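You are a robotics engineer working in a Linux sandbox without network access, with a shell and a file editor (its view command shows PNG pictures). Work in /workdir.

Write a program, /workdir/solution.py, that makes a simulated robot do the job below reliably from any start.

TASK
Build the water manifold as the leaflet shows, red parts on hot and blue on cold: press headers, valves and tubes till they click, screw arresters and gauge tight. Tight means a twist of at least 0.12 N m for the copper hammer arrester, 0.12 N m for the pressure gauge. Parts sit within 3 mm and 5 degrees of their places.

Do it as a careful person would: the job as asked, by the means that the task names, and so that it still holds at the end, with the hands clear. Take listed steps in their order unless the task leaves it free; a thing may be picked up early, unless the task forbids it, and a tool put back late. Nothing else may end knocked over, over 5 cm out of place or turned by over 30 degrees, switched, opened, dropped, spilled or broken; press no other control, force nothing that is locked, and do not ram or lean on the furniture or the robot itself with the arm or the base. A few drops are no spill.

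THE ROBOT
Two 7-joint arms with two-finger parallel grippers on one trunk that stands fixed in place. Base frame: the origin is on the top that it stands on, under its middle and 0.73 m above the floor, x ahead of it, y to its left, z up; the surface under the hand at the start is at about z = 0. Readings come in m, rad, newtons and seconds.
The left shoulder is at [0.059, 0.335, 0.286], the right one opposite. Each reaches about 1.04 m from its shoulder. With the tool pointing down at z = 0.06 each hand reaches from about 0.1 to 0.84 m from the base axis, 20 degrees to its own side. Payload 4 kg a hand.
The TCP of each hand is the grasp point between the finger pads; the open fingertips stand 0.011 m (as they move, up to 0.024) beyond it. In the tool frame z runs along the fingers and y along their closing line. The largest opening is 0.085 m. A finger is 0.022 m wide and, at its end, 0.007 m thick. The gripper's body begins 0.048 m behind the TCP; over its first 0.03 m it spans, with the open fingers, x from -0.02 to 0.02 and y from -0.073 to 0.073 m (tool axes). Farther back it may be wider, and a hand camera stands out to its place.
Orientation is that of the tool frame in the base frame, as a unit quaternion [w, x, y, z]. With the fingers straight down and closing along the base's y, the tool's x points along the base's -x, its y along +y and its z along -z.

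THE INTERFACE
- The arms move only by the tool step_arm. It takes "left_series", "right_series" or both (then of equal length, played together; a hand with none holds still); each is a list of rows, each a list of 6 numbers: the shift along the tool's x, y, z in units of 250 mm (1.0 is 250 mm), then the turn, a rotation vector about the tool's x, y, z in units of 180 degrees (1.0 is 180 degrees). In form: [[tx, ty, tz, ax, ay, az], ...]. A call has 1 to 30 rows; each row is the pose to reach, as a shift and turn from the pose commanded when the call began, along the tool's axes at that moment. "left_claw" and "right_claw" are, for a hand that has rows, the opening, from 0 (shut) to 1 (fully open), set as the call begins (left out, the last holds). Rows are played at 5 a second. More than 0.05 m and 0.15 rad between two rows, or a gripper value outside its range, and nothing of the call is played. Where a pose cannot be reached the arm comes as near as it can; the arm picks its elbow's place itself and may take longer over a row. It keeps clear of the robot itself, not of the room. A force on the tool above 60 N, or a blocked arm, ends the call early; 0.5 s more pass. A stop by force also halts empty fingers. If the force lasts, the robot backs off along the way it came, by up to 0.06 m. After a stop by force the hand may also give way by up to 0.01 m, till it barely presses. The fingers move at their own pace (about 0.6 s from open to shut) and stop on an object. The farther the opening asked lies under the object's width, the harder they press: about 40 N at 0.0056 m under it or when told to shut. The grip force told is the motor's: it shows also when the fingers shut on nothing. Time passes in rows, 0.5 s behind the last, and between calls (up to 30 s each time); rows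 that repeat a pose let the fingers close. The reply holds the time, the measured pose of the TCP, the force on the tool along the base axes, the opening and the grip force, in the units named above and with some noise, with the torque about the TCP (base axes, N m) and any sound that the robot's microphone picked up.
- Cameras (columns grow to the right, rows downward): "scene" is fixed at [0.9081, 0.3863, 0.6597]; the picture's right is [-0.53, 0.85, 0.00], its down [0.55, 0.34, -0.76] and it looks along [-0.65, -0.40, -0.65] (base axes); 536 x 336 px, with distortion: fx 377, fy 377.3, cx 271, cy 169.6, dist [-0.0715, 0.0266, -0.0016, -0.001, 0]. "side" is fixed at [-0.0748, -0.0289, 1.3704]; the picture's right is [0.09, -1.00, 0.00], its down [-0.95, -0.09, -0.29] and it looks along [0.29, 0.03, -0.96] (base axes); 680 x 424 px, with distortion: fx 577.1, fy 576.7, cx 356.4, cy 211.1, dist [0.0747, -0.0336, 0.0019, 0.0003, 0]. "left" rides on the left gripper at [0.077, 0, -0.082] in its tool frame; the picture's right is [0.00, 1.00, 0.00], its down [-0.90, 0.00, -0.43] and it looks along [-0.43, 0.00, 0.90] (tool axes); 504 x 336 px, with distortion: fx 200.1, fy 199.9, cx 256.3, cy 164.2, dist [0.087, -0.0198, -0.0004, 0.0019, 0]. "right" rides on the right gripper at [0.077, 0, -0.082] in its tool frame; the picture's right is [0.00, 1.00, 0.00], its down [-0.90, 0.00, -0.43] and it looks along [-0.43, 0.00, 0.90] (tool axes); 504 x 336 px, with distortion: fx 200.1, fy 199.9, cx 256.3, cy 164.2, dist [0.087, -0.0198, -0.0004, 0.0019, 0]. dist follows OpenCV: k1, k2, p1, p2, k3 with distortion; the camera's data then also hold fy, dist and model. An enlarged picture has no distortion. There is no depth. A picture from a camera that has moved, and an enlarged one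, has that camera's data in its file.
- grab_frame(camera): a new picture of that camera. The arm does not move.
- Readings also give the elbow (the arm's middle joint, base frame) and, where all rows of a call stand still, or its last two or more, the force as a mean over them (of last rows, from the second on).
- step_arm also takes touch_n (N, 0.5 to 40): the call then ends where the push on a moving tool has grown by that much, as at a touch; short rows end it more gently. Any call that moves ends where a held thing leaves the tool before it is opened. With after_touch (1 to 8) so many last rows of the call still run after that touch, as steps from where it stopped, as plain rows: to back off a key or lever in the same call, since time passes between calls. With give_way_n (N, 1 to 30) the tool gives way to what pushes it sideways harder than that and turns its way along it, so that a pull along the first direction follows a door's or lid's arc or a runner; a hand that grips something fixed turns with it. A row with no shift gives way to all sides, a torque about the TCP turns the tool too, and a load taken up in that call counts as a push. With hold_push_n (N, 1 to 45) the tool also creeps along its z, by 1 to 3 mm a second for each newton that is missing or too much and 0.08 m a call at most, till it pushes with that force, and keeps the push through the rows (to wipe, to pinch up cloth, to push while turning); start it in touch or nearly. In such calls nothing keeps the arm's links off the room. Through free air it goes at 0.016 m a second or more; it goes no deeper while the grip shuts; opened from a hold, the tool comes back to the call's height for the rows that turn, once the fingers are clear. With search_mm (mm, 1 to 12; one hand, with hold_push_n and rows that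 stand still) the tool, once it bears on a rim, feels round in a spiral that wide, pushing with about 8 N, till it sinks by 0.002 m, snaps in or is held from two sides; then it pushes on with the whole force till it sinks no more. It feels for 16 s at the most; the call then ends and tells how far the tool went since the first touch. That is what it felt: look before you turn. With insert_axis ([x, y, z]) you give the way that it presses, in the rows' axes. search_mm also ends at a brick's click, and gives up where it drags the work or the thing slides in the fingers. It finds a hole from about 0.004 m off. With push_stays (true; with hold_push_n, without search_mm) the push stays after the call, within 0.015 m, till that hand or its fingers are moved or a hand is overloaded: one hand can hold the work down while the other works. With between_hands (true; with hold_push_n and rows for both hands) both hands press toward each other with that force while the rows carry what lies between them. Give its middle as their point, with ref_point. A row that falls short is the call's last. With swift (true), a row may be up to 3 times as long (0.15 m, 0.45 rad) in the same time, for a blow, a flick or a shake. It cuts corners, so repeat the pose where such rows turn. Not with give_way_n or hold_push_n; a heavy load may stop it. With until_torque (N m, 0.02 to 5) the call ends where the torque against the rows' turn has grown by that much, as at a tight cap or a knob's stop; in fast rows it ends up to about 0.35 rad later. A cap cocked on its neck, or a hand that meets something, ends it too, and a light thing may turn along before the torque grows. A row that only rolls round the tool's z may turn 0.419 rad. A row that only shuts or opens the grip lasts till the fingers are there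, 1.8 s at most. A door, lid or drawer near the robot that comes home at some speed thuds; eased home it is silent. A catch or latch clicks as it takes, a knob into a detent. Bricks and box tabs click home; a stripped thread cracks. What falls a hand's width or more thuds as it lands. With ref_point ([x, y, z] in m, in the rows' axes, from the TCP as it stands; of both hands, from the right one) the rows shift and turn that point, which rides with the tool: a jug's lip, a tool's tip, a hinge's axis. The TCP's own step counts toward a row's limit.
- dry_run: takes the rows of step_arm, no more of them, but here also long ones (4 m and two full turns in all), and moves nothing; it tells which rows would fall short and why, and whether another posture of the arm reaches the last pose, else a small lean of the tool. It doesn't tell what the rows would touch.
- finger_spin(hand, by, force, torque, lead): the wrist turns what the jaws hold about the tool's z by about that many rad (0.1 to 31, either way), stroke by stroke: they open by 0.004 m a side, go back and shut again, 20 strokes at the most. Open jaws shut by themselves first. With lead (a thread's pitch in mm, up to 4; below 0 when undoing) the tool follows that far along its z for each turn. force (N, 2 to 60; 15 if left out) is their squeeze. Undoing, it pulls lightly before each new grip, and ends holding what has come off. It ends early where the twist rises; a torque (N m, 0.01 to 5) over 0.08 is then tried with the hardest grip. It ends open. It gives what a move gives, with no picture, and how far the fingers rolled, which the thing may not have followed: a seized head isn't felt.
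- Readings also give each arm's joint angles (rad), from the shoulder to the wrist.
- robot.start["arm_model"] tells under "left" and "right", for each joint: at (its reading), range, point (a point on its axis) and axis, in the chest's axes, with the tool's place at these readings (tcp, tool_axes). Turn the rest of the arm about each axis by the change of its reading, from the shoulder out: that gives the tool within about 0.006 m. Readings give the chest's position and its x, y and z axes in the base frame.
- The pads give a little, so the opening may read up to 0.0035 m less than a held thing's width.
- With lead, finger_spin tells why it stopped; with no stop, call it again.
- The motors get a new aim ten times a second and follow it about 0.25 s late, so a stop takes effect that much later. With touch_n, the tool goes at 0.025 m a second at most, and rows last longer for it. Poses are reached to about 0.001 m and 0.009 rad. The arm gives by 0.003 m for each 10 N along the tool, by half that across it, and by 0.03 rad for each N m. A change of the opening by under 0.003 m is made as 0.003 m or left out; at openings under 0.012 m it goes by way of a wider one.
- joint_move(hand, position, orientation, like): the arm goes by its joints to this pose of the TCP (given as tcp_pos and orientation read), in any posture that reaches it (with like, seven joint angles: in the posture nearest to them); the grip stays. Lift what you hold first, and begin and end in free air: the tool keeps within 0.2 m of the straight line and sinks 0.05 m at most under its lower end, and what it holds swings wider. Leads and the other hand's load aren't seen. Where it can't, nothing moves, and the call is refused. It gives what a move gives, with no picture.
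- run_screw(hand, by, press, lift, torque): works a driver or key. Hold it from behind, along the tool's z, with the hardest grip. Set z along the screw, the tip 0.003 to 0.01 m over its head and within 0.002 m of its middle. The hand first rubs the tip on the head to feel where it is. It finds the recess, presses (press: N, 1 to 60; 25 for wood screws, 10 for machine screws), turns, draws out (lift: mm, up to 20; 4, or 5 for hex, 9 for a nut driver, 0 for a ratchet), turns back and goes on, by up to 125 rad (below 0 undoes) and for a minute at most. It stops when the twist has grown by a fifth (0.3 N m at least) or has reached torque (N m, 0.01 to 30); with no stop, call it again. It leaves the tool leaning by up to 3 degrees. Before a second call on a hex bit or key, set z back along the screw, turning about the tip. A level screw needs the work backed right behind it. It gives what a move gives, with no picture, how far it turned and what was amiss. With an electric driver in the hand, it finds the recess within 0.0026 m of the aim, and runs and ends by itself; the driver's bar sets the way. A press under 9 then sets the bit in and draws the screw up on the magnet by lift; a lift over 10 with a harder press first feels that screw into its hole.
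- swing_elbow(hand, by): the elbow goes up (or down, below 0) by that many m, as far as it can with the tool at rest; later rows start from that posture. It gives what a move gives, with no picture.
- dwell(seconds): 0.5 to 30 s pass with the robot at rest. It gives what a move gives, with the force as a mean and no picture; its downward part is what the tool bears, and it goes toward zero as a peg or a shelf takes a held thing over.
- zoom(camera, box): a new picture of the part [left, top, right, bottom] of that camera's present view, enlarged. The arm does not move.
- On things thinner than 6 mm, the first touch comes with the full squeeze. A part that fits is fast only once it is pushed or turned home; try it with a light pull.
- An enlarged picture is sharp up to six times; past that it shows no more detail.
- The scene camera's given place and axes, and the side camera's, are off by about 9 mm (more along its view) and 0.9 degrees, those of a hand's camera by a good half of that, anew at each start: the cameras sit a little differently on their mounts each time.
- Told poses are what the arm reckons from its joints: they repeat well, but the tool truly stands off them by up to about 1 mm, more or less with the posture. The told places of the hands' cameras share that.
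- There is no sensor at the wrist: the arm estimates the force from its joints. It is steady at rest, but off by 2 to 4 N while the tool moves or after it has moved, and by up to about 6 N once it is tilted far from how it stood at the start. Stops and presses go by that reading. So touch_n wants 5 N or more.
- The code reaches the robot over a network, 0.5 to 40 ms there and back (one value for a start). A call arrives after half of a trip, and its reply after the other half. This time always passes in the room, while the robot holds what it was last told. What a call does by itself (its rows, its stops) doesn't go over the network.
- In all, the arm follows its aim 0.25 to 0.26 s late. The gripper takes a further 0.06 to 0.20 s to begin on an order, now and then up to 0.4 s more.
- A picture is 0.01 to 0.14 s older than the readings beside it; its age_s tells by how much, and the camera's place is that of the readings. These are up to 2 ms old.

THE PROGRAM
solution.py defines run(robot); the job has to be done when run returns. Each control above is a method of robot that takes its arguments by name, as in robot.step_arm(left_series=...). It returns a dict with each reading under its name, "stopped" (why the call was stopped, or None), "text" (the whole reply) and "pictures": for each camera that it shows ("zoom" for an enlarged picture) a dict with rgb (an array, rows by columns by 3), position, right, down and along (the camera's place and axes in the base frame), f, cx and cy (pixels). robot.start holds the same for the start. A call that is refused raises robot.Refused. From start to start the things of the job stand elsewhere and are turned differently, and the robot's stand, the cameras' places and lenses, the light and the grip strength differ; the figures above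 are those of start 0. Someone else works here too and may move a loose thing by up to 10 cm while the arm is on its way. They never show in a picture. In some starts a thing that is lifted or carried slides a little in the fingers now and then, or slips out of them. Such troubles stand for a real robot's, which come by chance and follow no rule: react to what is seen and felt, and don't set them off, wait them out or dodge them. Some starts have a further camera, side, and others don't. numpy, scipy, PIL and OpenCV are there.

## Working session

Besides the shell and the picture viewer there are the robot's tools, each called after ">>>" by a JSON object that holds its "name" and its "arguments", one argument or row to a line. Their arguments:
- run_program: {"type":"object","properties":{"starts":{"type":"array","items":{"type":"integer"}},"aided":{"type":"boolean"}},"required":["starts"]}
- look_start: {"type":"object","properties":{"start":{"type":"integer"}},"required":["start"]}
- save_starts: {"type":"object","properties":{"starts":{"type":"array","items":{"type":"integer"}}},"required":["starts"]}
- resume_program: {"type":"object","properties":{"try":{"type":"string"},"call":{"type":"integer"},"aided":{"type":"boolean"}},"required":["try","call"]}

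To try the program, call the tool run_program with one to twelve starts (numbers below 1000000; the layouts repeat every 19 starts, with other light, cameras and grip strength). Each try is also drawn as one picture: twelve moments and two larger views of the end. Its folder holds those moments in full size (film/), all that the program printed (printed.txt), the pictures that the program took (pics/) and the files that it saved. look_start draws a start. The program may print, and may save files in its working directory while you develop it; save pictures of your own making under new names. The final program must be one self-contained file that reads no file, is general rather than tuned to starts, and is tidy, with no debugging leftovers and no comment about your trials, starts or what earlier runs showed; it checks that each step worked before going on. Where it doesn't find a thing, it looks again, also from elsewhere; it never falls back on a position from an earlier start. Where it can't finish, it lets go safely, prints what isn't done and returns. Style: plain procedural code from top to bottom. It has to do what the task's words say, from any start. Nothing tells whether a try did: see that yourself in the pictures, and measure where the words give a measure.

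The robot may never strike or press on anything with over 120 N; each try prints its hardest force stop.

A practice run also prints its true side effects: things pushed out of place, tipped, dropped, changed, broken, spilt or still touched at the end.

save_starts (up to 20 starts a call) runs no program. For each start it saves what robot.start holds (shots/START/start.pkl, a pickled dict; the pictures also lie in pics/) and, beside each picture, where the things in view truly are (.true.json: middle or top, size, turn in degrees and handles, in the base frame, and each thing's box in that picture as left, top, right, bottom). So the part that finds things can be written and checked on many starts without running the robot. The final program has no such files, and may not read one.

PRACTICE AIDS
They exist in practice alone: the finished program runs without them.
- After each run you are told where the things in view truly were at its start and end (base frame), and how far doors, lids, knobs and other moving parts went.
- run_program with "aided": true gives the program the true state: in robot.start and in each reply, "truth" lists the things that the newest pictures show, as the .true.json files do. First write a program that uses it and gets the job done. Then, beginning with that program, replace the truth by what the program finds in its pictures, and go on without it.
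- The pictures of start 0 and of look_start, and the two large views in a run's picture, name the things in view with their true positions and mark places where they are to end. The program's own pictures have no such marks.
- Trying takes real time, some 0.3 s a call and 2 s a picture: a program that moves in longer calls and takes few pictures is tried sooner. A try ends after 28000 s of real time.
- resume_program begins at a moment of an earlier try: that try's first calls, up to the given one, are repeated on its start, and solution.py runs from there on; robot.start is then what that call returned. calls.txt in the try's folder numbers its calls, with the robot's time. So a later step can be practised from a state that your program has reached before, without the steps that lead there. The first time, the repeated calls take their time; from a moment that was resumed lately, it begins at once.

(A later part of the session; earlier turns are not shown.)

View /workdir/tmp/o.png

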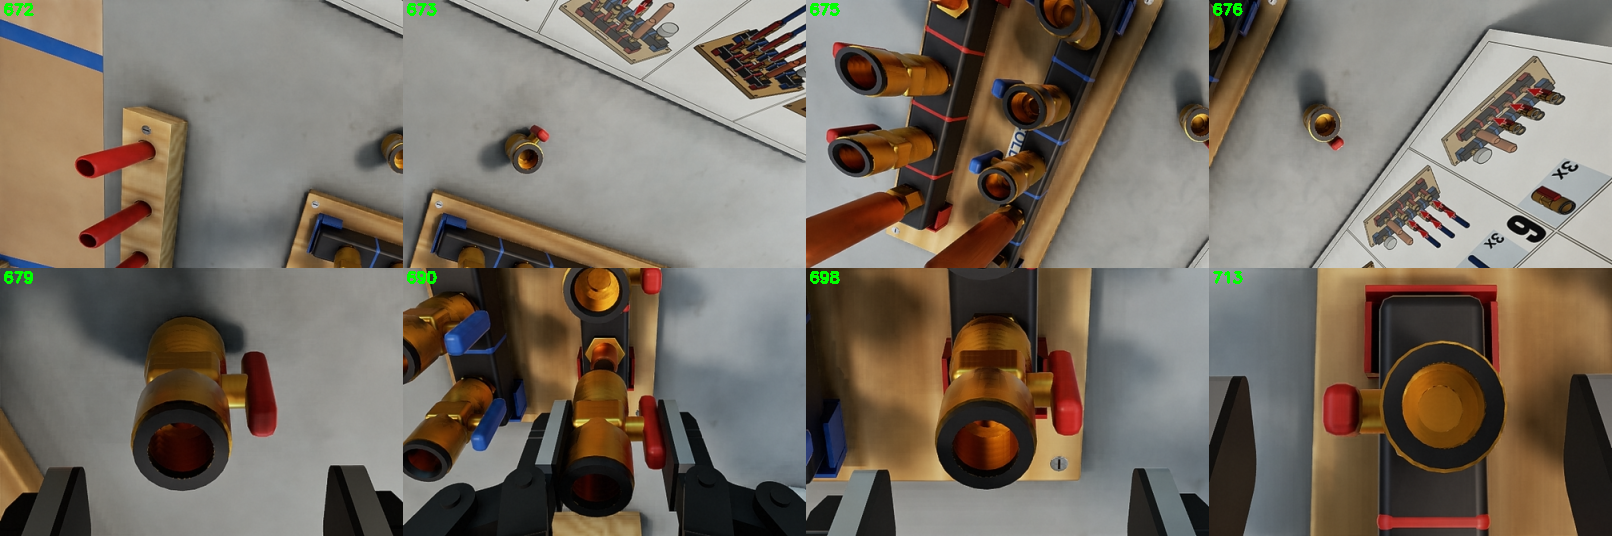

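```bash
cd /workdir; cat src/f_find.py; cat t20.py | head -40
```

```text
# ---------------------------------------------------------------- finding things

def resting(name, *turns):
    """A thing turned from upright and set down with its middle over the origin."""
    pose = np.linalg.multi_dot([turn(t) for t in turns] + [np.eye(4), np.eye(4)])
    centre = apply(pose, SHAPES[name]["centre"][None] * [0, 0, 1])[0]
    return shift(-centre[0], -centre[1], -apply(pose, SHAPES[name]["corners"])[:, 2].min()) @ pose


def rests(name):
    """The ways in which a thing may rest, upright first."""
    lie = Y * 90 * DEG
    others = {"header": [[lie], [-lie]], "valve": [[X * -17 * DEG, lie, Z * 90 * DEG]], "arrester": [[lie]], "tube": [[lie]],
              "gauge": [[lie], [2 * lie]]}
    return [resting(name, *turns) for turns in [[]] + others.get(name.split()[-1], [])]


ROUND = ("gauge", "arrester", "tube")
END_OVER_END = {"valve": shift(z=0.06) @ turn(X * np.pi), "tube": shift(z=0.09) @ turn(X * np.pi)}
# The points by which each thing is first spotted, and their colours (None: the thing's own red or blue).
MARKS = {"board": [((-43, 107, 25), "red")], "rack": [((0, 0, 80), None)], "header": [((0, 0, 42), "copper")],
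         "gauge": [((0, 0, 48), "white"), ((0, 0, 8), "brass")], "valve": [((0, 0, 30), "brass"), ((21.5, 0, 30), None)],
         "arrester": [((0, 0, 55), "copper")], "tube": [((0, 0, 45), None)]}


def marks(name):
    own, kind = name.split()[0], name.split()[-1]
    return [(np.add(point, Y * PORTS[own][-2] if kind == "header" else 0) * MM, colour or own) for point, colour in MARKS[kind]]


def leeway(name, poses, things, thin=1):
    """How far a thing at each of the poses is from the table and the other things; below zero it overlaps them."""
    balls = place_balls(poses, as_balls(SHAPES[name]["skin"][::-thin]))
    return np.minimum(clearance(balls, things), balls[..., 2].min(1))


def marked(cells, colour, pictures, things, most):
    """Those of the cells in free space where the pictures agree best on the colour."""
    match, seen = np.zeros((2, len(cells)))
    for picture in pictures:
        strength, weight = evidence(picture, cells, colour)
        match, seen = match + strength * weight, seen + weight
    agreed = match / (seen + 0.3)
    keep = np.flatnonzero(agreed > 0.35)
    keep = keep[clearance(as_balls(cells[keep, None]), things) > 0.003]
    return cells[keep[np.argsort(-agreed[keep])[:most]]]


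def put_at(cells, turns, point):
    """The turns, each moved so that its point lies in each of the cells."""
    poses = np.tile(turns, (len(cells), 1, 1))
    poses[:, :3, 3] += (cells[:, None] - apply(turns, point[None])[:, 0]).reshape(-1, 3)
    return poses


def resting_poses(name, pictures, spots, things):
    """For each way of resting, the poses in which a thing has its mark over one of the spots."""
    (point, colour), poses = marks(name)[0], []
    for k, rest in enumerate(rests(name)):
        cells = marked(spots + apply(rest, point[None])[0, 2] * Z, colour, pictures, things, 1500)
        count = 1 if k == 0 and name.split()[-1] in ROUND else int(12 + 600 * SHAPES[name]["radius"])
        poses.append(put_at(cells, yaws(count) @ rest, point))
    return poses


def fallen_poses(name, pictures, spots, things):
    """For each of its marks, poses in which a thing may have come to lie anyhow, on or against other things."""
    cells = (spots[:, None] + np.arange(0.007, 0.09, 0.005)[:, None] * Z).reshape(-1, 3)
    count, rolls = (500, 1) if name.split()[-1] in ROUND else (200, 14)
    turns = (slants(count)[:, None] @ yaws(rolls)).reshape(-1, 4, 4)
    return [put_at(marked(cells, colour, pictures, things, 700 // (rolls + 2) * 2), turns, point) for point, colour in marks(name)]


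def lowness(name, poses):
    """How likely a fallen thing is to have stayed that high above the table or the board, from 0 to 1."""
    centres = apply(poses, SHAPES[name]["centre"][None])
    floor = np.where(clearance(as_balls(centres * [1, 1, 0] + 0.012 * Z), [state["board"]]) < 0.005, 0.0155, 0)
    least = min(apply(rest, SHAPES[name]["centre"][None])[0, 2] for rest in rests(name))
    return np.exp(-np.maximum(centres[:, 0, 2] - floor - least - 0.006, 0) / 0.08)


def search(name, poses, pictures, things, freedom, most):
    """The likeliest of the poses that rest on something and are clear of the known things, polished, the best first."""
    model = SHAPES[name]
    for thin, count in ((15, 20000), (3, 2000)):
        scores = np.concatenate([likeness(name, poses[i:i + 20000], pictures, thin) for i in range(0, len(poses), 20000)] + [[]])
        scores = scores * lowness(name, poses) if freedom is ANYHOW and len(poses) else scores
        poses = poses[np.argsort(-scores)[:min(count, (scores > 0.3).sum())]]
        gap = leeway(name, poses, things, thin // 3) if len(poses) else np.zeros(0)
        poses = poses[(gap > -0.005) & (gap < 0.003 + thin / 2000)]
    found = []
    while len(poses) and len(found) < most:
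        found.append(polish(name, poses[0], pictures, things, freedom))
        ends = apply(poses, model["centre"] + 0.6 * model["radius"] * (Z[None] if name.split()[-1] in ROUND else np.eye(3)))
        poses = poses[norm(ends - ends[0], axis=2).max(1) > 0.4 * min(model["radius"], 0.05)]
    return sorted(found, key=lambda pair: -pair[0])


def polish(name, pose, pictures, things, freedom):
    steps = np.diag(np.r_[1, 1, 1, np.full(3, 1 / SHAPES[name]["radius"])])[freedom > MM]
    steps = np.r_[np.zeros((1, 6)), steps, -steps]
    steps = np.unique((steps[:, None] + steps).reshape(-1, 6), axis=0)
    for size in (0.002, 0.002, 0.001, 0.0007):
        frame = shift(*apply(pose, SHAPES[name]["centre"][None])[0])
        trials = np.array([twist(frame, size * values) @ pose for values in steps])
        scores = likeness(name, trials, pictures) + 50 * np.minimum(leeway(name, trials, things, 2) + 0.0015, 0)
        pose = trials[scores.argmax()]
    return scores.max(), pose


def rate(name, candidates, pictures, freedom):
    """Things at the candidates' poses, each rated by both its colours and its outline, the best first."""
    rated = []
    for score, pose in candidates:
        if score > 0.4:
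            item = dict(thing(name, pose), perched=freedom is ANYHOW)
            fit([item], pictures, freedom, reaches=(5, 3, 2, 1))
            strength = np.concatenate([outline_strength(picture, item) for picture in pictures])
            score = likeness(name, item["pose"][None], pictures)[0]
            item["rating"] = score * strength.sum() / (len(strength) + 30) * (lowness(name, item["pose"][None])[0] if perched(item) else 1)
            item["dev"] = np.round([score, strength.sum() / (len(strength) + 30), len(strength)], 2)  #dev
            rated.append(item)
    return sorted(rated, key=lambda item: -item["rating"])


def detect(name, count, pictures, spots, least, freedom=ON_TABLE):
    """Up to so many new things of this name over the spots, rated at least that well."""
    things, found, candidates = others(None), [], []
    note_known(pictures, things)
    for poses in (resting_poses if freedom is ON_TABLE else fallen_poses)(name, pictures, spots, things):
        candidates += search(name, poses, pictures, things, freedom, 20 if freedom is ANYHOW else 2 * count + 4)
    for item in rate(name, candidates, pictures, freedom):
        gap = leeway(name, item["pose"][None], things + found)[0]
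        if VERBOSE: log("   cand", name, item["rating"], item["dev"], gap * 1000, pp(item["pose"]))  #dev
        if len(found) < count and item["rating"] > least and abs(gap) < 0.005:
            found.append(item)
            log("found", name, item["rating"], pp(item["pose"]), item["dev"])  #dev
    return found


def grid(low, high, spacing=0.005):
    return np.array([(x, y, 0.0) for x in np.arange(low[0], high[0], spacing) for y in np.arange(low[1], high[1], spacing)])


def table_spots(spacing=0.005):
    """Points on the bare table top round the board."""
    spots = apply(state["board"]["pose"], grid(*TABLE, spacing))
    fixed = [item for item in state["things"] if not item.get("loose")]
    return spots[clearance(as_balls(spots[:, None] + 0.012 * Z), fixed) > 0]


def view(hand, point, distance, used):
    """Look at a point from above, facing otherwise than in the used poses. Returns the pictures, none if it can't be done."""
    turns = np.concatenate([yaws(18) @ turn(Y * pitch * DEG) @ DOWN for pitch in (0, -15, -30)])
    eyes = turns @ state["mount"][hand]
    poses = turns.copy()
    poses[:, :3, 3] = point - distance * eyes[:, :3, :3] @ [0, -0.26, 0.966] - eyes[:, :3, 3]
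    joints, cost = postures(hand, poses)
    cost = (cost + 0.3 * np.abs(joints - reading(hand, "joint angles")).max(-1)).min(1) + 8 * (1 + poses[:, 2, 2])
    cost += sum(np.maximum(poses[:, :3, 0] @ pose[:3, 0], 0) for pose in used)
    cost[clearance(place_balls(poses, gripper_balls(0.085)), others(None)) < 0.035] = np.inf
    if cost.min() > 8:
        return []
    try:
        park(other_hand(hand))
        travel(hand, poses[cost.argmin()])
    except Trouble:
        return []
    used.append(poses[cost.argmin()])
    return [take(hand, (0, 0, 290, 193)), take(hand, (214, 0, 504, 193))]


def find_board():
    """Look for the board from high up, keeping above all that may stand on the table."""
    unknown = dict(pose=np.eye(4), shape=shape(block((150, 900), (-900, 900), (0, 280))))
    pictures = []
    for hand, y in (("left", 0.05), ("left", 0.4), ("left", 0.22), ("right", -0.2), ("left", 0.65), ("right", -0.5)):
        state["things"].append(unknown)
        pictures += view(hand, np.array([0.3, y, 0]), 0.5, [p["tool"] for p in pictures])
        state["things"].pop()
        note_known(pictures, others(None))
        poses = resting_poses("board", pictures, grid((0.05, -0.7), (0.65, 0.9)), others(None))[0] if pictures else np.zeros((0, 4, 4))
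        for score, pose in search("board", poses, pictures, others(None), ON_TABLE, 4)[:1]:
            board = thing("board", pose)
            in_sight = np.any([picture["free"][pixel_index(picture, apply(pose, board["shape"]["skin"]))] for picture in pictures], axis=0)
            log("board", score, in_sight.mean(), pp(pose))  #dev
            if score > 0.62 and in_sight.mean() > 0.85 and fit([board], pictures, reaches=(12, 8, 5, 3))[0] > 0.3:
                return board
    raise Trouble("the board was not found")


def find_leaflet(pictures):
    """The leaflet leans behind the board, somewhere along it; it is found by its outline."""
    places = grid((-0.005, -0.12), (0.006, 0.12), 0.005)
    leaflets = [thing("leaflet", state["board"]["pose"] @ shift(*place) @ LEAFLET_PLACE) for place in places]
    leaflets.sort(key=lambda item: -sum(outline_strength(picture, item).sum() for picture in pictures))
    return max(leaflets[:4], key=lambda item: fit([item], pictures, reaches=(8, 5, 3, 2))[0])


# Rounds of looking: from how far, at which places, and how well a sighting has to be rated after each.
SURVEY_VIEWS = ((0.36, ((0, 0.05), (0.2, 0.26), (0, 0.32), (-0.2, 0.32), (-0.14, 0.1), (0.14, 0.1)), 0.42),
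                (0.3, ((0.26, 0.35), (0.17, 0.15), (0, 0.42), (-0.25, 0.4), (-0.22, 0.15)), 0.34),
                (0.27, ((0.3, 0.25), (0.12, 0.3), (0, 0.22), (-0.12, 0.25), (-0.1, 0.44), (-0.16, 0.04)), 0.2))


def look_at(points, distance):
    """Pictures of the points, each facing another way, by the hand that is at work or else by the other."""
    pictures, used = [], []
    for point in points:
        for hand in sorted(HANDS, key=lambda hand: hand != state.get("hand")):
            if more := view(hand, point, distance, used):
                pictures, state["hand"] = pictures + more, hand
                break
    return pictures


def look_round(distance, places):
    """Pictures of places round the board (x, y in its frame), each by the hand on that side, else by the other."""
    pictures, left_over = [], []
    for hand in HANDS:
        used = []
        for x, y in left_over + [(x, y * SIDE[hand]) for x, y in places]:
            more = view(hand, apply(state["board"]["pose"], np.array([[x, y, 0]]))[0], distance, used)
            left_over = left_over + [(x, y)] * (not more and hand == "left")
            pictures += more
    return pictures


def finger_pictures():
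    return [take(hand, (60, 130, 444, 336)) for hand in HANDS]


def find_fingers(hand, pictures):
    """Place a camera on its mount by the finger pads in its pictures, trying from all round where it is told to be."""
    told, trials = state["mount"][hand], []
    for steps in itertools.product(range(-2, 3), range(-2, 3), range(-4, 5)):
        state["mount"][hand] = told @ shift(*np.multiply(steps, 0.006))
        fit([], pictures, reaches=(4, 2, 1), calibrate=True)
        score = sum(np.mean(np.abs(outline_edges(picture, picture["fingers"], 0.004)[2]) < 0.0005)
                    + outline_strength(picture, picture["fingers"]).mean() for picture in pictures)
        trials.append((score - 0.01 * norm((inv(told) @ state["mount"][hand])[:3, 3] / [0.004, 0.004, 0.008]) ** 2, state["mount"][hand]))
    state["mount"][hand] = max(trials, key=lambda trial: trial[0])[1]


def calibrate_cameras(board, pictures, fingers):
    """Find how the hand cameras sit on their mounts: by the fingers first, then till the board lines up in all pictures."""
    for hand in HANDS:
        find_fingers(hand, [picture for picture in fingers if picture["hand"] == hand])
    log("fingers", [pp(state["mount"][h]) for h in HANDS])  #dev
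    pose, mounts, trials = board["pose"], state["mount"], []
    for offset in np.r_[np.zeros((1, 3)), 0.02 * yaws(6)[:, :3, 0]]:
        board["pose"], state["mount"] = shift(*offset) @ pose, dict(mounts)
        share = fit([board], pictures + fingers, reaches=(30, 24, 18, 12, 8, 5, 3, 2, 1.5), calibrate=True)[0]
        trials.append((share, board["pose"], state["mount"]))
        log("calibration", share, pp(board["pose"]))  #dev
        if share > 0.9:
            break
    _, board["pose"], state["mount"] = max(trials, key=lambda trial: trial[0])


def survey():
    """Find all the things, and from the same pictures how the hand cameras sit on their mounts."""
    fingers = finger_pictures()
    state["board"] = board = find_board()
    state["things"] += [board, thing("neighbours", board["pose"])]
    unknown = [dict(pose=board["pose"], shape=shape(block((-300, 400), (-500, 400), (0, 105)))),
               dict(pose=board["pose"] @ LEAFLET_PLACE, shape=shape(block((-10, 150), (-300, 300), (0, 308))))]
    wanted = {"red rack": 1, "blue rack": 1, "arrester": 2, "blue header": 1, "red header": 1, "red valve": 3, "blue valve": 3, "gauge": 1}
    pictures, found = [], [board]
    for number, (distance, places, least) in enumerate(SURVEY_VIEWS):
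        state["things"] += unknown
        pictures += look_round(distance, places)
        del state["things"][-len(unknown):]
        fingers += finger_pictures()
        if not number:
            calibrate_cameras(board, pictures, fingers)
            state["things"].append(find_leaflet(pictures))
            log("leaflet", pp(inv(board["pose"]) @ state["things"][-1]["pose"]))  #dev
        for bar in (0.5, least):
            for name in [name for name in wanted if wanted[name]]:
                for item in detect(name, wanted[name], pictures, table_spots(), bar):
                    item["loose"] = item["kind"] != "rack"
                    state["things"].append(item)
                    found.append(item)
                    wanted[name] -= 1
            fit(found, pictures + fingers, reaches=(2.5, 1.5, 1), calibrate=True)
        log("survey", pp(board["pose"]), [pp(state["mount"][h]) for h in HANDS], wanted)  #dev
        if not any(wanted.values()):
            break
    for rack in [item for item in found if item["kind"] == "rack"]:
        rack["shape"] = SHAPES["rack"]
        state["things"] += [dict(thing(rack["name"].replace("rack", "tube"), rack["pose"] @ shift(x * MM, 0, 0.006)), loose=True)
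                            for x in RACK_SLOTS]
exec(open('/workdir/vis.py').read())
import json
def jpic(run,n,hand='left',width=0.052):
    d=json.load(open(f'runs/{run}/pics/{n}_zoom.json')); eye=shift(*d['position']); eye[:3,:3]=Rotation.from_matrix(np.c_[d['right'],d['down'],d['along']]).as_matrix()
    m=shift(0.077,0,-0.082); m[:3,:3]=Rotation.from_matrix(np.c_[[0,1,0],[-.9,0,-.433],[-.433,0,.9]]).as_matrix()
    state.setdefault('mount',{h:m for h in HANDS})
    return prepare(hand,eye@inv(m),width,dict(d,rgb=cv2.imread(f'runs/{run}/pics/{n}_zoom.png')[:,:,::-1]))
def scene6003():
    board=thing('board',shift(0.285,0.427)); state['board']=board; done={'board':board}; state['things']=[thing('stand',np.eye(4)),board]
    for label,name,seat,place in leaflet_steps()[:11]:
        done[label]=thing(name,done[seat]['pose']@place); state['things'].append(done[label])
    v=done['red valve 3']; P=[jpic('034_start6003',n) for n in (473,480,487)]
    fit([board,done['red header'],v],[P[0],P[2]],freedom=ON_TABLE/100,reaches=(8,6,4,3,2,1),calibrate=True)
    return v,P
if __name__=='__main__':
    v,P=scene6003(); goal=v['pose']; ims=[]
    for p in P:
        v['pose']=goal; note_known([p],others(v)); fit([v],[p],ON_TABLE,reaches=(6,4,2.5)); print('prefit',pp(inv(goal)@v['pose']))
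        A=np.arange(-60,61,4); poses=v['pose']@np.array([turn(Z*a*DEG) for a in A]); print(A); print((100*likeness(v['name'],poses,[p])).round().astype(int))
        model=dict(solids=[dict(piece, sharp=piece["colour"] in PORTS) for piece in v["shape"]["solids"]])
        E=[outline_strength(p,dict(pose=q,shape=model)) for q in poses]; print(np.array([100*e.sum()/(len(e)+15) for e in E]).round().astype(int))
        v['pose']=goal; face_handle(v,p); s=fit([v],[p],ON_TABLE,reaches=(6,4,2.5,1.5,1)); print(s,pp(inv(goal)@v['pose']))
        ims.append(draw(p,[v],True))
    tile(ims,'tmp/o.png',3,0.8)
```

```bash
cd /workdir; cat src/e_vision.py; cat src/dev.py; cat mk.py
```

```text
# ---------------------------------------------------------------- seeing

def ramp(value, low, high):
    return np.clip((value - low) / (high - low), 0, 1)


def colour_maps(rgb):
    """How well each pixel fits each material, after balancing the colours on the grey of the table."""
    pixels = rgb.reshape(-1, 3)[::7] + 1
    grey = np.ones(3)
    for tolerance in (0.3, 0.15):
        balanced = pixels / grey
        pale = (np.ptp(balanced, axis=1) < tolerance * balanced.max(1)) & (pixels.max(1) > 70)
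        if pale.mean() > 0.03:
            grey = np.median(pixels[pale] / pixels[pale].mean(1, keepdims=True), axis=0)
    level = np.percentile(pixels[pale].mean(1), 60) if pale.mean() > 0.03 else 160
    hue, saturation, value = cv2.split(cv2.cvtColor((rgb / (grey * level)).astype(np.float32), cv2.COLOR_RGB2HSV))
    hue = np.where(hue > 300, hue - 360, hue)
    lit = ramp(value, 0.08, 0.2)
    around = cv2.resize(cv2.medianBlur((value[::6, ::6] * 120).clip(0, 255).astype(np.uint8), 21), value.shape[::-1]) / 120
    white = ramp(value / np.maximum(around, 0.9), 1.03, 1.15) * ramp(saturation, 0.25, 0.12)
    return dict(red=ramp(hue, -30, -18) * ramp(hue, 15, 9) * ramp(saturation, 0.25, 0.45) * lit,
                copper=ramp(hue, 7, 13) * ramp(hue, 34, 28) * ramp(saturation, 0.3, 0.55) * lit,
                brass=ramp(hue, 24, 31) * ramp(hue, 68, 58) * ramp(saturation, 0.35, 0.65) * lit,
                wood=ramp(hue, 20, 28) * ramp(hue, 62, 52) * ramp(saturation, 0.12, 0.22) * ramp(saturation, 0.85, 0.65),
                blue=ramp(hue, 190, 205) * ramp(hue, 255, 240) * ramp(saturation, 0.2, 0.4) * lit,
                dark=ramp(value, 0.7, 0.45) * ramp(saturation * value, 0.2, 0.1),
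                white=white, dim=1 - white)


def prepare(hand, tool_pose, width, shot):
    rgb = cv2.GaussianBlur(shot["rgb"].astype(np.float32), (0, 0), 0.8)
    picture = dict(hand=hand, tool=tool_pose, rgb=rgb, f=shot["f"], centre=np.array([shot["cx"], shot["cy"]]),
                   size=np.array(rgb.shape[1::-1]), fingers=gripper_thing(tool_pose, width),
                   colours={colour: (255 * fits).astype(np.uint8) for colour, fits in colour_maps(rgb).items()})
    picture.update(raw=shot["rgb"], cx=shot["cx"], cy=shot["cy"], width=width)  #dev
    covered = np.zeros(rgb.shape[:2], np.uint8)
    for piece in picture["fingers"]["shape"]["solids"]:
        outline = cv2.convexHull(project(picture, apply(tool_pose, piece["points"])).astype(np.int32))
        cv2.fillConvexPoly(covered, outline, 1)
    picture["free"] = np.pad(covered[1:-1, 1:-1] == 0, 1)
    return picture


def take(hand, box):
    shot = call("zoom", camera=hand, box=[int(v) for v in box])["pictures"]["zoom"]
    keep(hand, shot)  #dev
    return prepare(hand, tool(hand), float(reading(hand, "gripper_width")), shot)


def take_of(hand, points):
    """An enlarged picture that holds the points."""
    lens = state["robot"].start["pictures"][hand]
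    local = apply(inv(tool(hand) @ state["mount"][hand]), points)
    flat = np.clip(local[:, :2] / np.maximum(local[:, 2:], 0.02), -1.3, 1.3)
    square = (flat ** 2).sum(1, keepdims=True)
    pixels = flat * (1 + lens["dist"][0] * square + lens["dist"][1] * square ** 2) * lens["f"] + [lens["cx"], lens["cy"]]
    size = np.array(lens["rgb"].shape[1::-1])
    half = size / 2 * np.clip(((np.ptp(pixels, axis=0) + 30) / size).max(), 0.2, 1)
    centre = np.clip((pixels.max(0) + pixels.min(0)) / 2, half, size - half)
    return take(hand, np.r_[centre - half, centre + half].round())


def camera(picture):
    return picture["tool"] @ state["mount"][picture["hand"]]


def project(picture, points):
    pose = camera(picture)
    local = (points - pose[:3, 3]) @ pose[:3, :3]
    return local[..., :2] / np.maximum(local[..., 2:], 0.005) * picture["f"] + picture["centre"]


def pixel_index(picture, points):
    pixels = np.clip(project(picture, points) + 0.5, 0, picture["size"] - 1).astype(int)
    return pixels[..., 1], pixels[..., 0]


def first_hit(origin, rays, things):
    """For each ray, in lengths of the ray, where it first meets one of the things, and the colour there."""
    depth, colour = np.full(len(rays), np.inf), np.full(len(rays), "", object)
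    unit = rays / norm(rays, axis=1, keepdims=True)
    for item in things:
        start, local = apply(inv(item["pose"]), origin[None])[0], unit @ item["pose"][:3, :3]
        for piece in item["shape"]["solids"]:
            to_centre = piece["centre"] - start
            near = np.flatnonzero(to_centre @ to_centre - (local @ to_centre) ** 2 < piece["half"] @ piece["half"])
            if len(near):
                slope = local[near] @ piece["planes"][:, :3].T + 1e-12
                reach = -(piece["planes"][:, :3] @ start + piece["planes"][:, 3]) / slope
                enter, leave = np.where(slope < 0, reach, 0).max(1), np.where(slope > 0, reach, np.inf).min(1)
                hit = (enter < leave) & (enter < depth[near]) & (enter > 0)
                depth[near[hit]], colour[near[hit]] = enter[hit], piece["colour"] or "other"
    return depth / norm(rays, axis=1), colour


def note_known(pictures, things):
    """Note for the pixels of each picture how far off the known things are there, and how much of each colour they explain."""
    for picture in pictures:
        pose, (width, height) = camera(picture), picture["size"]
        pixels = np.stack(np.meshgrid(np.arange(1, width, 3), np.arange(1, height, 3)), -1)
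        rays = as_balls((pixels.reshape(-1, 2) - picture["centre"]) / picture["f"], 1) @ pose[:3, :3].T
        depth, label = (values.reshape(pixels.shape[:2]) for values in first_hit(pose[:3, 3], rays / norm(rays, axis=1)[:, None], things))
        picture["depth"], picture["fresh"] = depth, {}
        for colour, fits in picture["colours"].items():
            usual = np.zeros(label.shape, np.float32)
            for known in set(label.ravel()) - {"", "other"} if colour != "dim" else ():
                usual[label == known] = 1 if known == colour else fits[1::3, 1::3][label == known].mean() / 255
            picture["fresh"][colour] = (1 - 0.6 * cv2.dilate(usual, np.ones((3, 3)))) / 255


def evidence(picture, points, colour):
    """How well the picture shows this colour at the points, and whether they are in sight."""
    rows, columns = pixel_index(picture, points)
    open_ = picture["depth"][rows // 3, columns // 3] > norm(points - camera(picture)[:3, 3], axis=-1) - 0.006
    return picture["colours"][colour][rows, columns] * picture["fresh"][colour][rows // 3, columns // 3], picture["free"][rows, columns] & open_


SIGHTS = slants(150)[:, :3, 2]


@functools.lru_cache(None)
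def looks(name):
    """For each colour of a thing: points that have it, and how well each of them shows from each direction."""
    model, result = SHAPES[name], {}
    for colour in sorted({piece["colour"] for piece in model["solids"]} - {None}):
        points, normals = (values[:90] for values in spread([piece for piece in model["solids"] if piece["colour"] == colour], model["solids"]))
        facing = SIGHTS @ normals.T
        hidden = [first_hit(sight, points - sight, [thing(name, np.eye(4))])[0] < 0.998 for sight in SIGHTS] & (facing > -0.05)
        result[colour] = points, ramp(facing, 0.2, 1) * ~((SIGHTS @ SIGHTS.T > np.cos(20 * DEG)) @ hidden)
    if name == "gauge":
        # The dial is told from other bright patches by the dimmer ring round it.
        result["dim"] = slants(45)[:, :3, 1] * 0.03 + 0.048 * Z, np.outer(np.maximum(SIGHTS[:, 2], 0), np.ones(45))
    return result


def likeness(name, poses, pictures, thin=1):
    """How well the colours in the pictures fit a thing at each of the poses, from 0 to 1."""
    model = SHAPES[name]
    centres = apply(poses, model["centre"][None])[:, 0]
    match, seen = np.zeros((2, len(poses), len(looks(name))))
    for picture in pictures:
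        pixels = project(picture, centres)
        near = np.flatnonzero((np.abs(pixels - picture["size"] / 2) < picture["size"] / 2 + 3 * model["radius"] * picture["f"]).all(1))
        towards = np.einsum("nji,nj->ni", poses[near, :3, :3], camera(picture)[:3, 3] - centres[near])
        sight = (towards @ SIGHTS.T).argmax(1)
        for k, (colour, (points, shown)) in enumerate(looks(name).items()):
            value, weight = evidence(picture, apply(poses[near], points[::thin]), colour)
            weight = weight * shown[sight, ::thin] / (towards ** 2).sum(1, keepdims=True)
            match[near, k] += (weight * value).sum(1)
            seen[near, k] += weight.sum(1)
    doubt = 0.1 * seen.mean(1, keepdims=True) + 1
    fits = np.log((match + 0.3 * doubt) / (seen + doubt) + 0.03)
    return np.exp(np.average(fits, axis=1, weights=0.25 + seen / (seen + doubt))) * (seen.sum(1) > 0)


def outline(picture, item):
    """The points of a thing's outline that a picture should show, their outward normals and the colours inside them."""
    eye, points, normals = camera(picture)[:3, 3], [], []
    for piece in item["shape"]["solids"]:
        if piece["sharp"]:
            rim = apply(item["pose"], piece["points"])
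            rim = rim[cv2.convexHull(project(picture, rim).astype(np.float32), returnPoints=False)[:, 0]]
            sides = np.roll(rim, -1, 0) - rim
            marks = np.r_[0, np.cumsum(norm(sides, axis=1))]
            at = np.arange(0, marks[-1], 0.0015 + marks[-1] / 300)
            k = np.searchsorted(marks, at, "right") - 1
            points.append(rim[k] + sides[k] * ((at - marks[k]) / np.diff(marks)[k])[:, None])
            normal = np.cross(sides[k], points[-1] - eye)
            normals.append(normal / norm(normal, axis=1, keepdims=True) * np.sign((normal * (points[-1] - rim.mean(0))).sum(1))[:, None])
    points, normals = np.concatenate(points), np.concatenate(normals)
    keep = (np.abs(project(picture, points) - picture["size"] / 2) < picture["size"] / 2 - 5).all(1)
    points, normals = points[keep], normals[keep]
    if not len(points):
        return points, normals, np.zeros(0, object)
    near = [other for other in others(item) if "name" in item and
            norm(middle(other) - middle(item)) < other["shape"]["radius"] + item["shape"]["radius"] + 0.08]
    scene = [item, picture["fingers"]] + near
    inner_depth, inner = first_hit(eye, points - 0.0003 * normals - eye, scene)
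    outer_depth, outer = first_hit(eye, points + 0.0012 * normals - eye, scene)
    slack = 0.005 / norm(points - eye, axis=1)
    keep = (inner_depth > 1 - slack) & (outer_depth > 1 - slack / 2) & (inner != outer)
    return points[keep], normals[keep], inner[keep]


def outline_edges(picture, item, reach):
    """Find in the picture the edges along a thing's outline: its points, their outward normals and how far off each is."""
    eye, (points, normals, inner) = camera(picture)[:3, 3], outline(picture, item)
    if not len(points):
        return points, normals, np.zeros(0)
    pixel = np.median(norm(points - eye, axis=1)) / picture["f"]
    offsets = np.arange(-int(2 * reach / pixel) - 5, int(2 * reach / pixel) + 6) * pixel / 2
    line = project(picture, points[:, None] + offsets[:, None] * normals[:, None]).astype(np.float32)
    values = cv2.remap(picture["rgb"], line[..., 0], line[..., 1], cv2.INTER_LINEAR)
    contrast = norm(values[:, 4:] - values[:, :-4], axis=2)
    for colour in set(inner) & set(picture["colours"]):
        mine = inner == colour
        fits = cv2.remap(picture["colours"][colour], line[mine, :, 0], line[mine, :, 1], cv2.INTER_LINEAR) / 255
        contrast[mine] *= 0.5 + np.clip(cv2.blur(fits[:, :-4] - fits[:, 4:], (5, 1)), -0.2, 0.5)
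    offsets = offsets[2:-2]
    best = (contrast * np.exp(-0.5 * (offsets / (reach + pixel)) ** 2))[:, 1:-1].argmax(1) + 1
    before, peak, after = (contrast[np.arange(len(best)), best + k] for k in (-1, 0, 1))
    refined = offsets[best] + pixel / 2 * np.clip((after - before) / np.maximum(4 * peak - 2 * before - 2 * after, 1e-6), -1, 1)
    return points, normals, np.where(peak > 5, refined, np.nan)


def outline_strength(picture, item):
    """For points along a thing's outline, how clearly an edge runs along it there, from 0 to 1."""
    points, normals, _ = outline(picture, item)
    centres = project(picture, points)
    across = project(picture, points + MM * normals) - centres
    across /= norm(across, axis=1, keepdims=True)
    line = (centres[:, None] + np.arange(-1, 1.1, 0.5)[:, None] * across[:, None]).astype(np.float32)
    if not len(line):
        return np.zeros(0)
    gx, gy = (cv2.remap(cv2.Scharr(picture["rgb"], -1, *way) / 32, line[..., 0], line[..., 1], cv2.INTER_LINEAR) for way in ((1, 0), (0, 1)))
    ax, ay = across.T[..., None, None]
    return ramp(norm(gx * ax + gy * ay, axis=2) - 1.5 * norm(gx * ay - gy * ax, axis=2), 1, 8).max(1)


def twist(frame, values):
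    return frame @ shift(*values[:3]) @ turn(values[3:]) @ inv(frame)


ON_TABLE = np.array([5 * MM, 5 * MM, 0.02 * MM, 0.02 * DEG, 0.02 * DEG, 10 * DEG])
ANYHOW = np.array([4 * MM] * 3 + [8 * DEG] * 3)
MOUNT_DOUBT = np.array([4 * MM] * 3 + [1 * DEG] * 3)


def fit(items, pictures, freedom=ON_TABLE, axes=np.eye(4), reaches=(4, 2.5, 1.5, 1, 1), calibrate=False):
    """Move things till their outlines lie on the edges in the pictures; with calibrate, the cameras on their mounts too.
    The freedom tells how far they may be off along and about the axes. Returns the share of each outline that was found."""
    frames = [shift(*middle(item) - axes[:3, 3]) @ axes for item in items]
    starts, mounts = [item["pose"] for item in items], dict(state["mount"])
    doubt = np.concatenate([freedom] * len(items) + [MOUNT_DOUBT * (1 if calibrate else 1e-4)] * 2)
    values = np.zeros(len(doubt))
    for reach in np.array(reaches) * MM:
        rows, errors, weights, found = [np.zeros((0, len(values)))], [[]], [[]], [[] for _ in items]
        pairs = [(picture, k, item) for picture in pictures for k, item in enumerate(items)]
        for picture, k, item in pairs + [(picture, None, picture["fingers"]) for picture in pictures if calibrate]:
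            points, normals, offsets = outline_edges(picture, item, reach if k is not None else min(reach, 0.004))
            eye = camera(picture)
            pixel = norm(points - eye[:3, 3], axis=1) / picture["f"]
            row, m = np.zeros((len(points), len(values))), len(items) + HANDS.index(picture["hand"])
            moved = [(m, eye, -1)]
            if k is not None:
                moved.append((k, frames[k], 1))
                found[k] += list(np.abs(offsets) < 0.0005 + pixel)
            for column, frame, sign in moved:
                lever = np.cross(points - frame[:3, 3], normals)
                row[:, 6 * column:6 * column + 6] = sign * np.c_[normals @ frame[:3, :3], lever @ frame[:3, :3]]
            good = np.isfinite(offsets)
            rows.append(row[good])
            errors.append(offsets[good])
            weights.append(min(1, 30 / max(len(points), 1)) / (0.0002 + 0.4 * pixel[good]) ** 2)
        rows, errors, weights = np.concatenate(rows), np.concatenate(errors), np.concatenate(weights)
        change = np.zeros(len(values))
        for scale in (1, 0.6, 0.4, 0.3):
            robust = weights / (1 + ((errors - rows @ change) / (scale * reach + 0.0001)) ** 2) ** 2
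            change = np.linalg.solve(rows.T @ (rows * robust[:, None]) + np.diag(doubt ** -2), rows.T @ (robust * errors) - values / doubt ** 2)
        values += change
        for k, item in enumerate(items):
            item["pose"] = twist(frames[k], values[6 * k:6 * k + 6]) @ starts[k]
        for hand, correction in zip(HANDS, values[-12:].reshape(2, 6)):
            state["mount"][hand] = mounts[hand] @ twist(np.eye(4), correction) if calibrate else mounts[hand]
    return [np.sum(hits) / (len(hits) + 5) for hits in found]


import pickle, sys, time, warnings
warnings.filterwarnings('ignore', 'Gimbal')
np.set_printoptions(precision=3, suppress=True, linewidth=200)
LOG = []
VERBOSE = False
PICS = []
def log(*a):
    LOG.append('%4d ' % len(TRACE) + '%6.1f ' % state.get('readings', {}).get('clock', 0) + ' '.join(('%.3f' % x if isinstance(x, (float, np.floating)) else str(x)) for x in a))
def pp(T):
    return '(%.1f %.1f %.1f | %.1f %.1f %.1f)' % (*T[:3, 3] * 1000, *Rotation.from_matrix(T[:3, :3]).as_euler('ZYX', degrees=True))
def keep(hand, shot):
    PICS.append(dict(hand=hand, tool=tool(hand), f=shot['f'], cx=shot['cx'], cy=shot['cy'], width=float(reading(hand, 'gripper_width')), tag='', mount=state['mount'][hand].copy(), clock=state['readings']['clock'],
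                     known=[(t['name'], t['pose'].copy(), t.get('hold')) for t in state['things'] if 'name' in t and not t.get('lost')], rgb=shot['rgb']))
TRACE = []
def trace(control, a, r):
    h = a.get('hand') or a.get('camera') or ('left' if 'left_series' in a else 'right')
    if control == 'zoom':
        TRACE.append('%4d zoom pic %d' % (len(TRACE) + 1, len(PICS))); return
    opts = {k: (round(v, 3) if isinstance(v, float) else v) for k, v in a.items() if not isinstance(v, list) and k != 'hand'}
    extra = [l for l in r['text'].split('\n') if not l.startswith(('left_', 'right_', 'chest', 'clock', 'left joints', 'right joints', 'stops so far', 'stopped', 'truth'))]
    TRACE.append('%4d %6.1f %s %s %s %s F%s w%.1f %s %s' % (len(TRACE) + 1, r['clock'], control[:6], h[0], opts or '', pp(tool(h)), r[h + '_contact_force'], r[h + '_gripper_width'] * 1000, (r['stopped'] or '')[:110], ' '.join(extra)[:250]))
def dump():
    open('log.txt', 'w').write('\n'.join(LOG) + '\n')
    open('trace.txt', 'w').write('\n'.join(TRACE) + '\n')
    pickle.dump(PICS, open('pics.pkl', 'wb'))
    pickle.dump(SNAPS, open('snaps.pkl', 'wb'))
SNAPS = []
TRUTH = {}
def error(item):
    """nearest true thing of that kind in the newest truth"""
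    T = [t for t in state['readings'].get('truth') or [] if item['kind'] in t['name']]
    if not T: return ''
    c = corners(item); m = (apply(item['pose'], item['shape']['centre'][None]))[0]
    t = min(T, key=lambda t: norm(np.array(t['centre']) - m))
    return 'E[%.1f %.1f %.1f y%.0f t%.0f z%s]' % (*(m - t['centre']) * 1000, t['yaw'], t['tilt'], [round(v * 1000) for v in t['foot_top_z']])
RESUME = None
def snap(extra=None):
    for t in state['things']:
        if 'name' in t and t['shape'] is SHAPES['rack']: t['name'] = 'rack'
    slim = [{k: v for k, v in t.items() if k != 'shape'} for t in state['things']]
    idx = {id(t): i for i, t in enumerate(state['things'])}
    SNAPS.append(pickle.dumps(dict(call=len(TRACE), things=slim, done={k: idx[id(v)] for k, v in state['done'].items()}, mount=state['mount'], aim=state['aim'], hand=state.get('hand'), extra=extra,
        readings={k: v for k, v in state['readings'].items() if k.startswith(('left_', 'right_', 'clock'))})))
def unsnap(S):
    state['things'] = [dict(t, shape=SHAPES[t['name']]) for t in S['things']]
    state['done'] = {k: state['things'][i] for k, i in S['done'].items()}; state['board'] = state['things'][1]
    state.update(mount=S['mount'], aim=S['aim'])
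    if S['hand']: state['hand'] = S['hand']
def restore(stage):
    if RESUME:
        S = pickle.loads(RESUME)
        if stage == 0: state['robot'].start['pictures'].update(S['lens']); return
        done = state['done']; unsnap(S); done.update(state['done']); state['done'] = done; TRACE.extend([''] * S['call'])
def resume_build(done):
    for label, name, seat, place in leaflet_steps():
        if label not in done: done[label] = mount(name, done[seat], place)
"""mk.py [final | run call | exp/file.py] : build solution.py"""
import glob,sys,pickle
src=''.join(open(f).read() for f in sorted(glob.glob('/workdir/src/[a-h]_*.py')))
args=sys.argv[1:]
if args==['final']:
    src=''.join(l for l in src.splitlines(True) if not l.rstrip().endswith('#dev'))
else:
    src+=open('/workdir/src/dev.py').read()+''.join(open(f).read() for f in args if f.endswith('.py'))
    args=[a for a in args if not a.endswith('.py')]
    if args:
        S=[s for s in map(pickle.loads,pickle.load(open(f'/workdir/runs/{args[0]}/snaps.pkl','rb'))) if s['call']<=int(args[1]) and not s.get('extra')][-1]
        P=pickle.load(open('/workdir/shots/0/start.pkl','rb'))['pictures']
        S['lens']={h:dict(P[h],rgb=P[h]['rgb'][:,:,:0]) for h in ('left','right')}
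        src+='RESUME = %r\n'%pickle.dumps(S); print('resume at call',S['call'])
compile(src,'solution.py','exec'); open('/workdir/solution.py','w').write(src); print(len(src.splitlines()),'lines')
```

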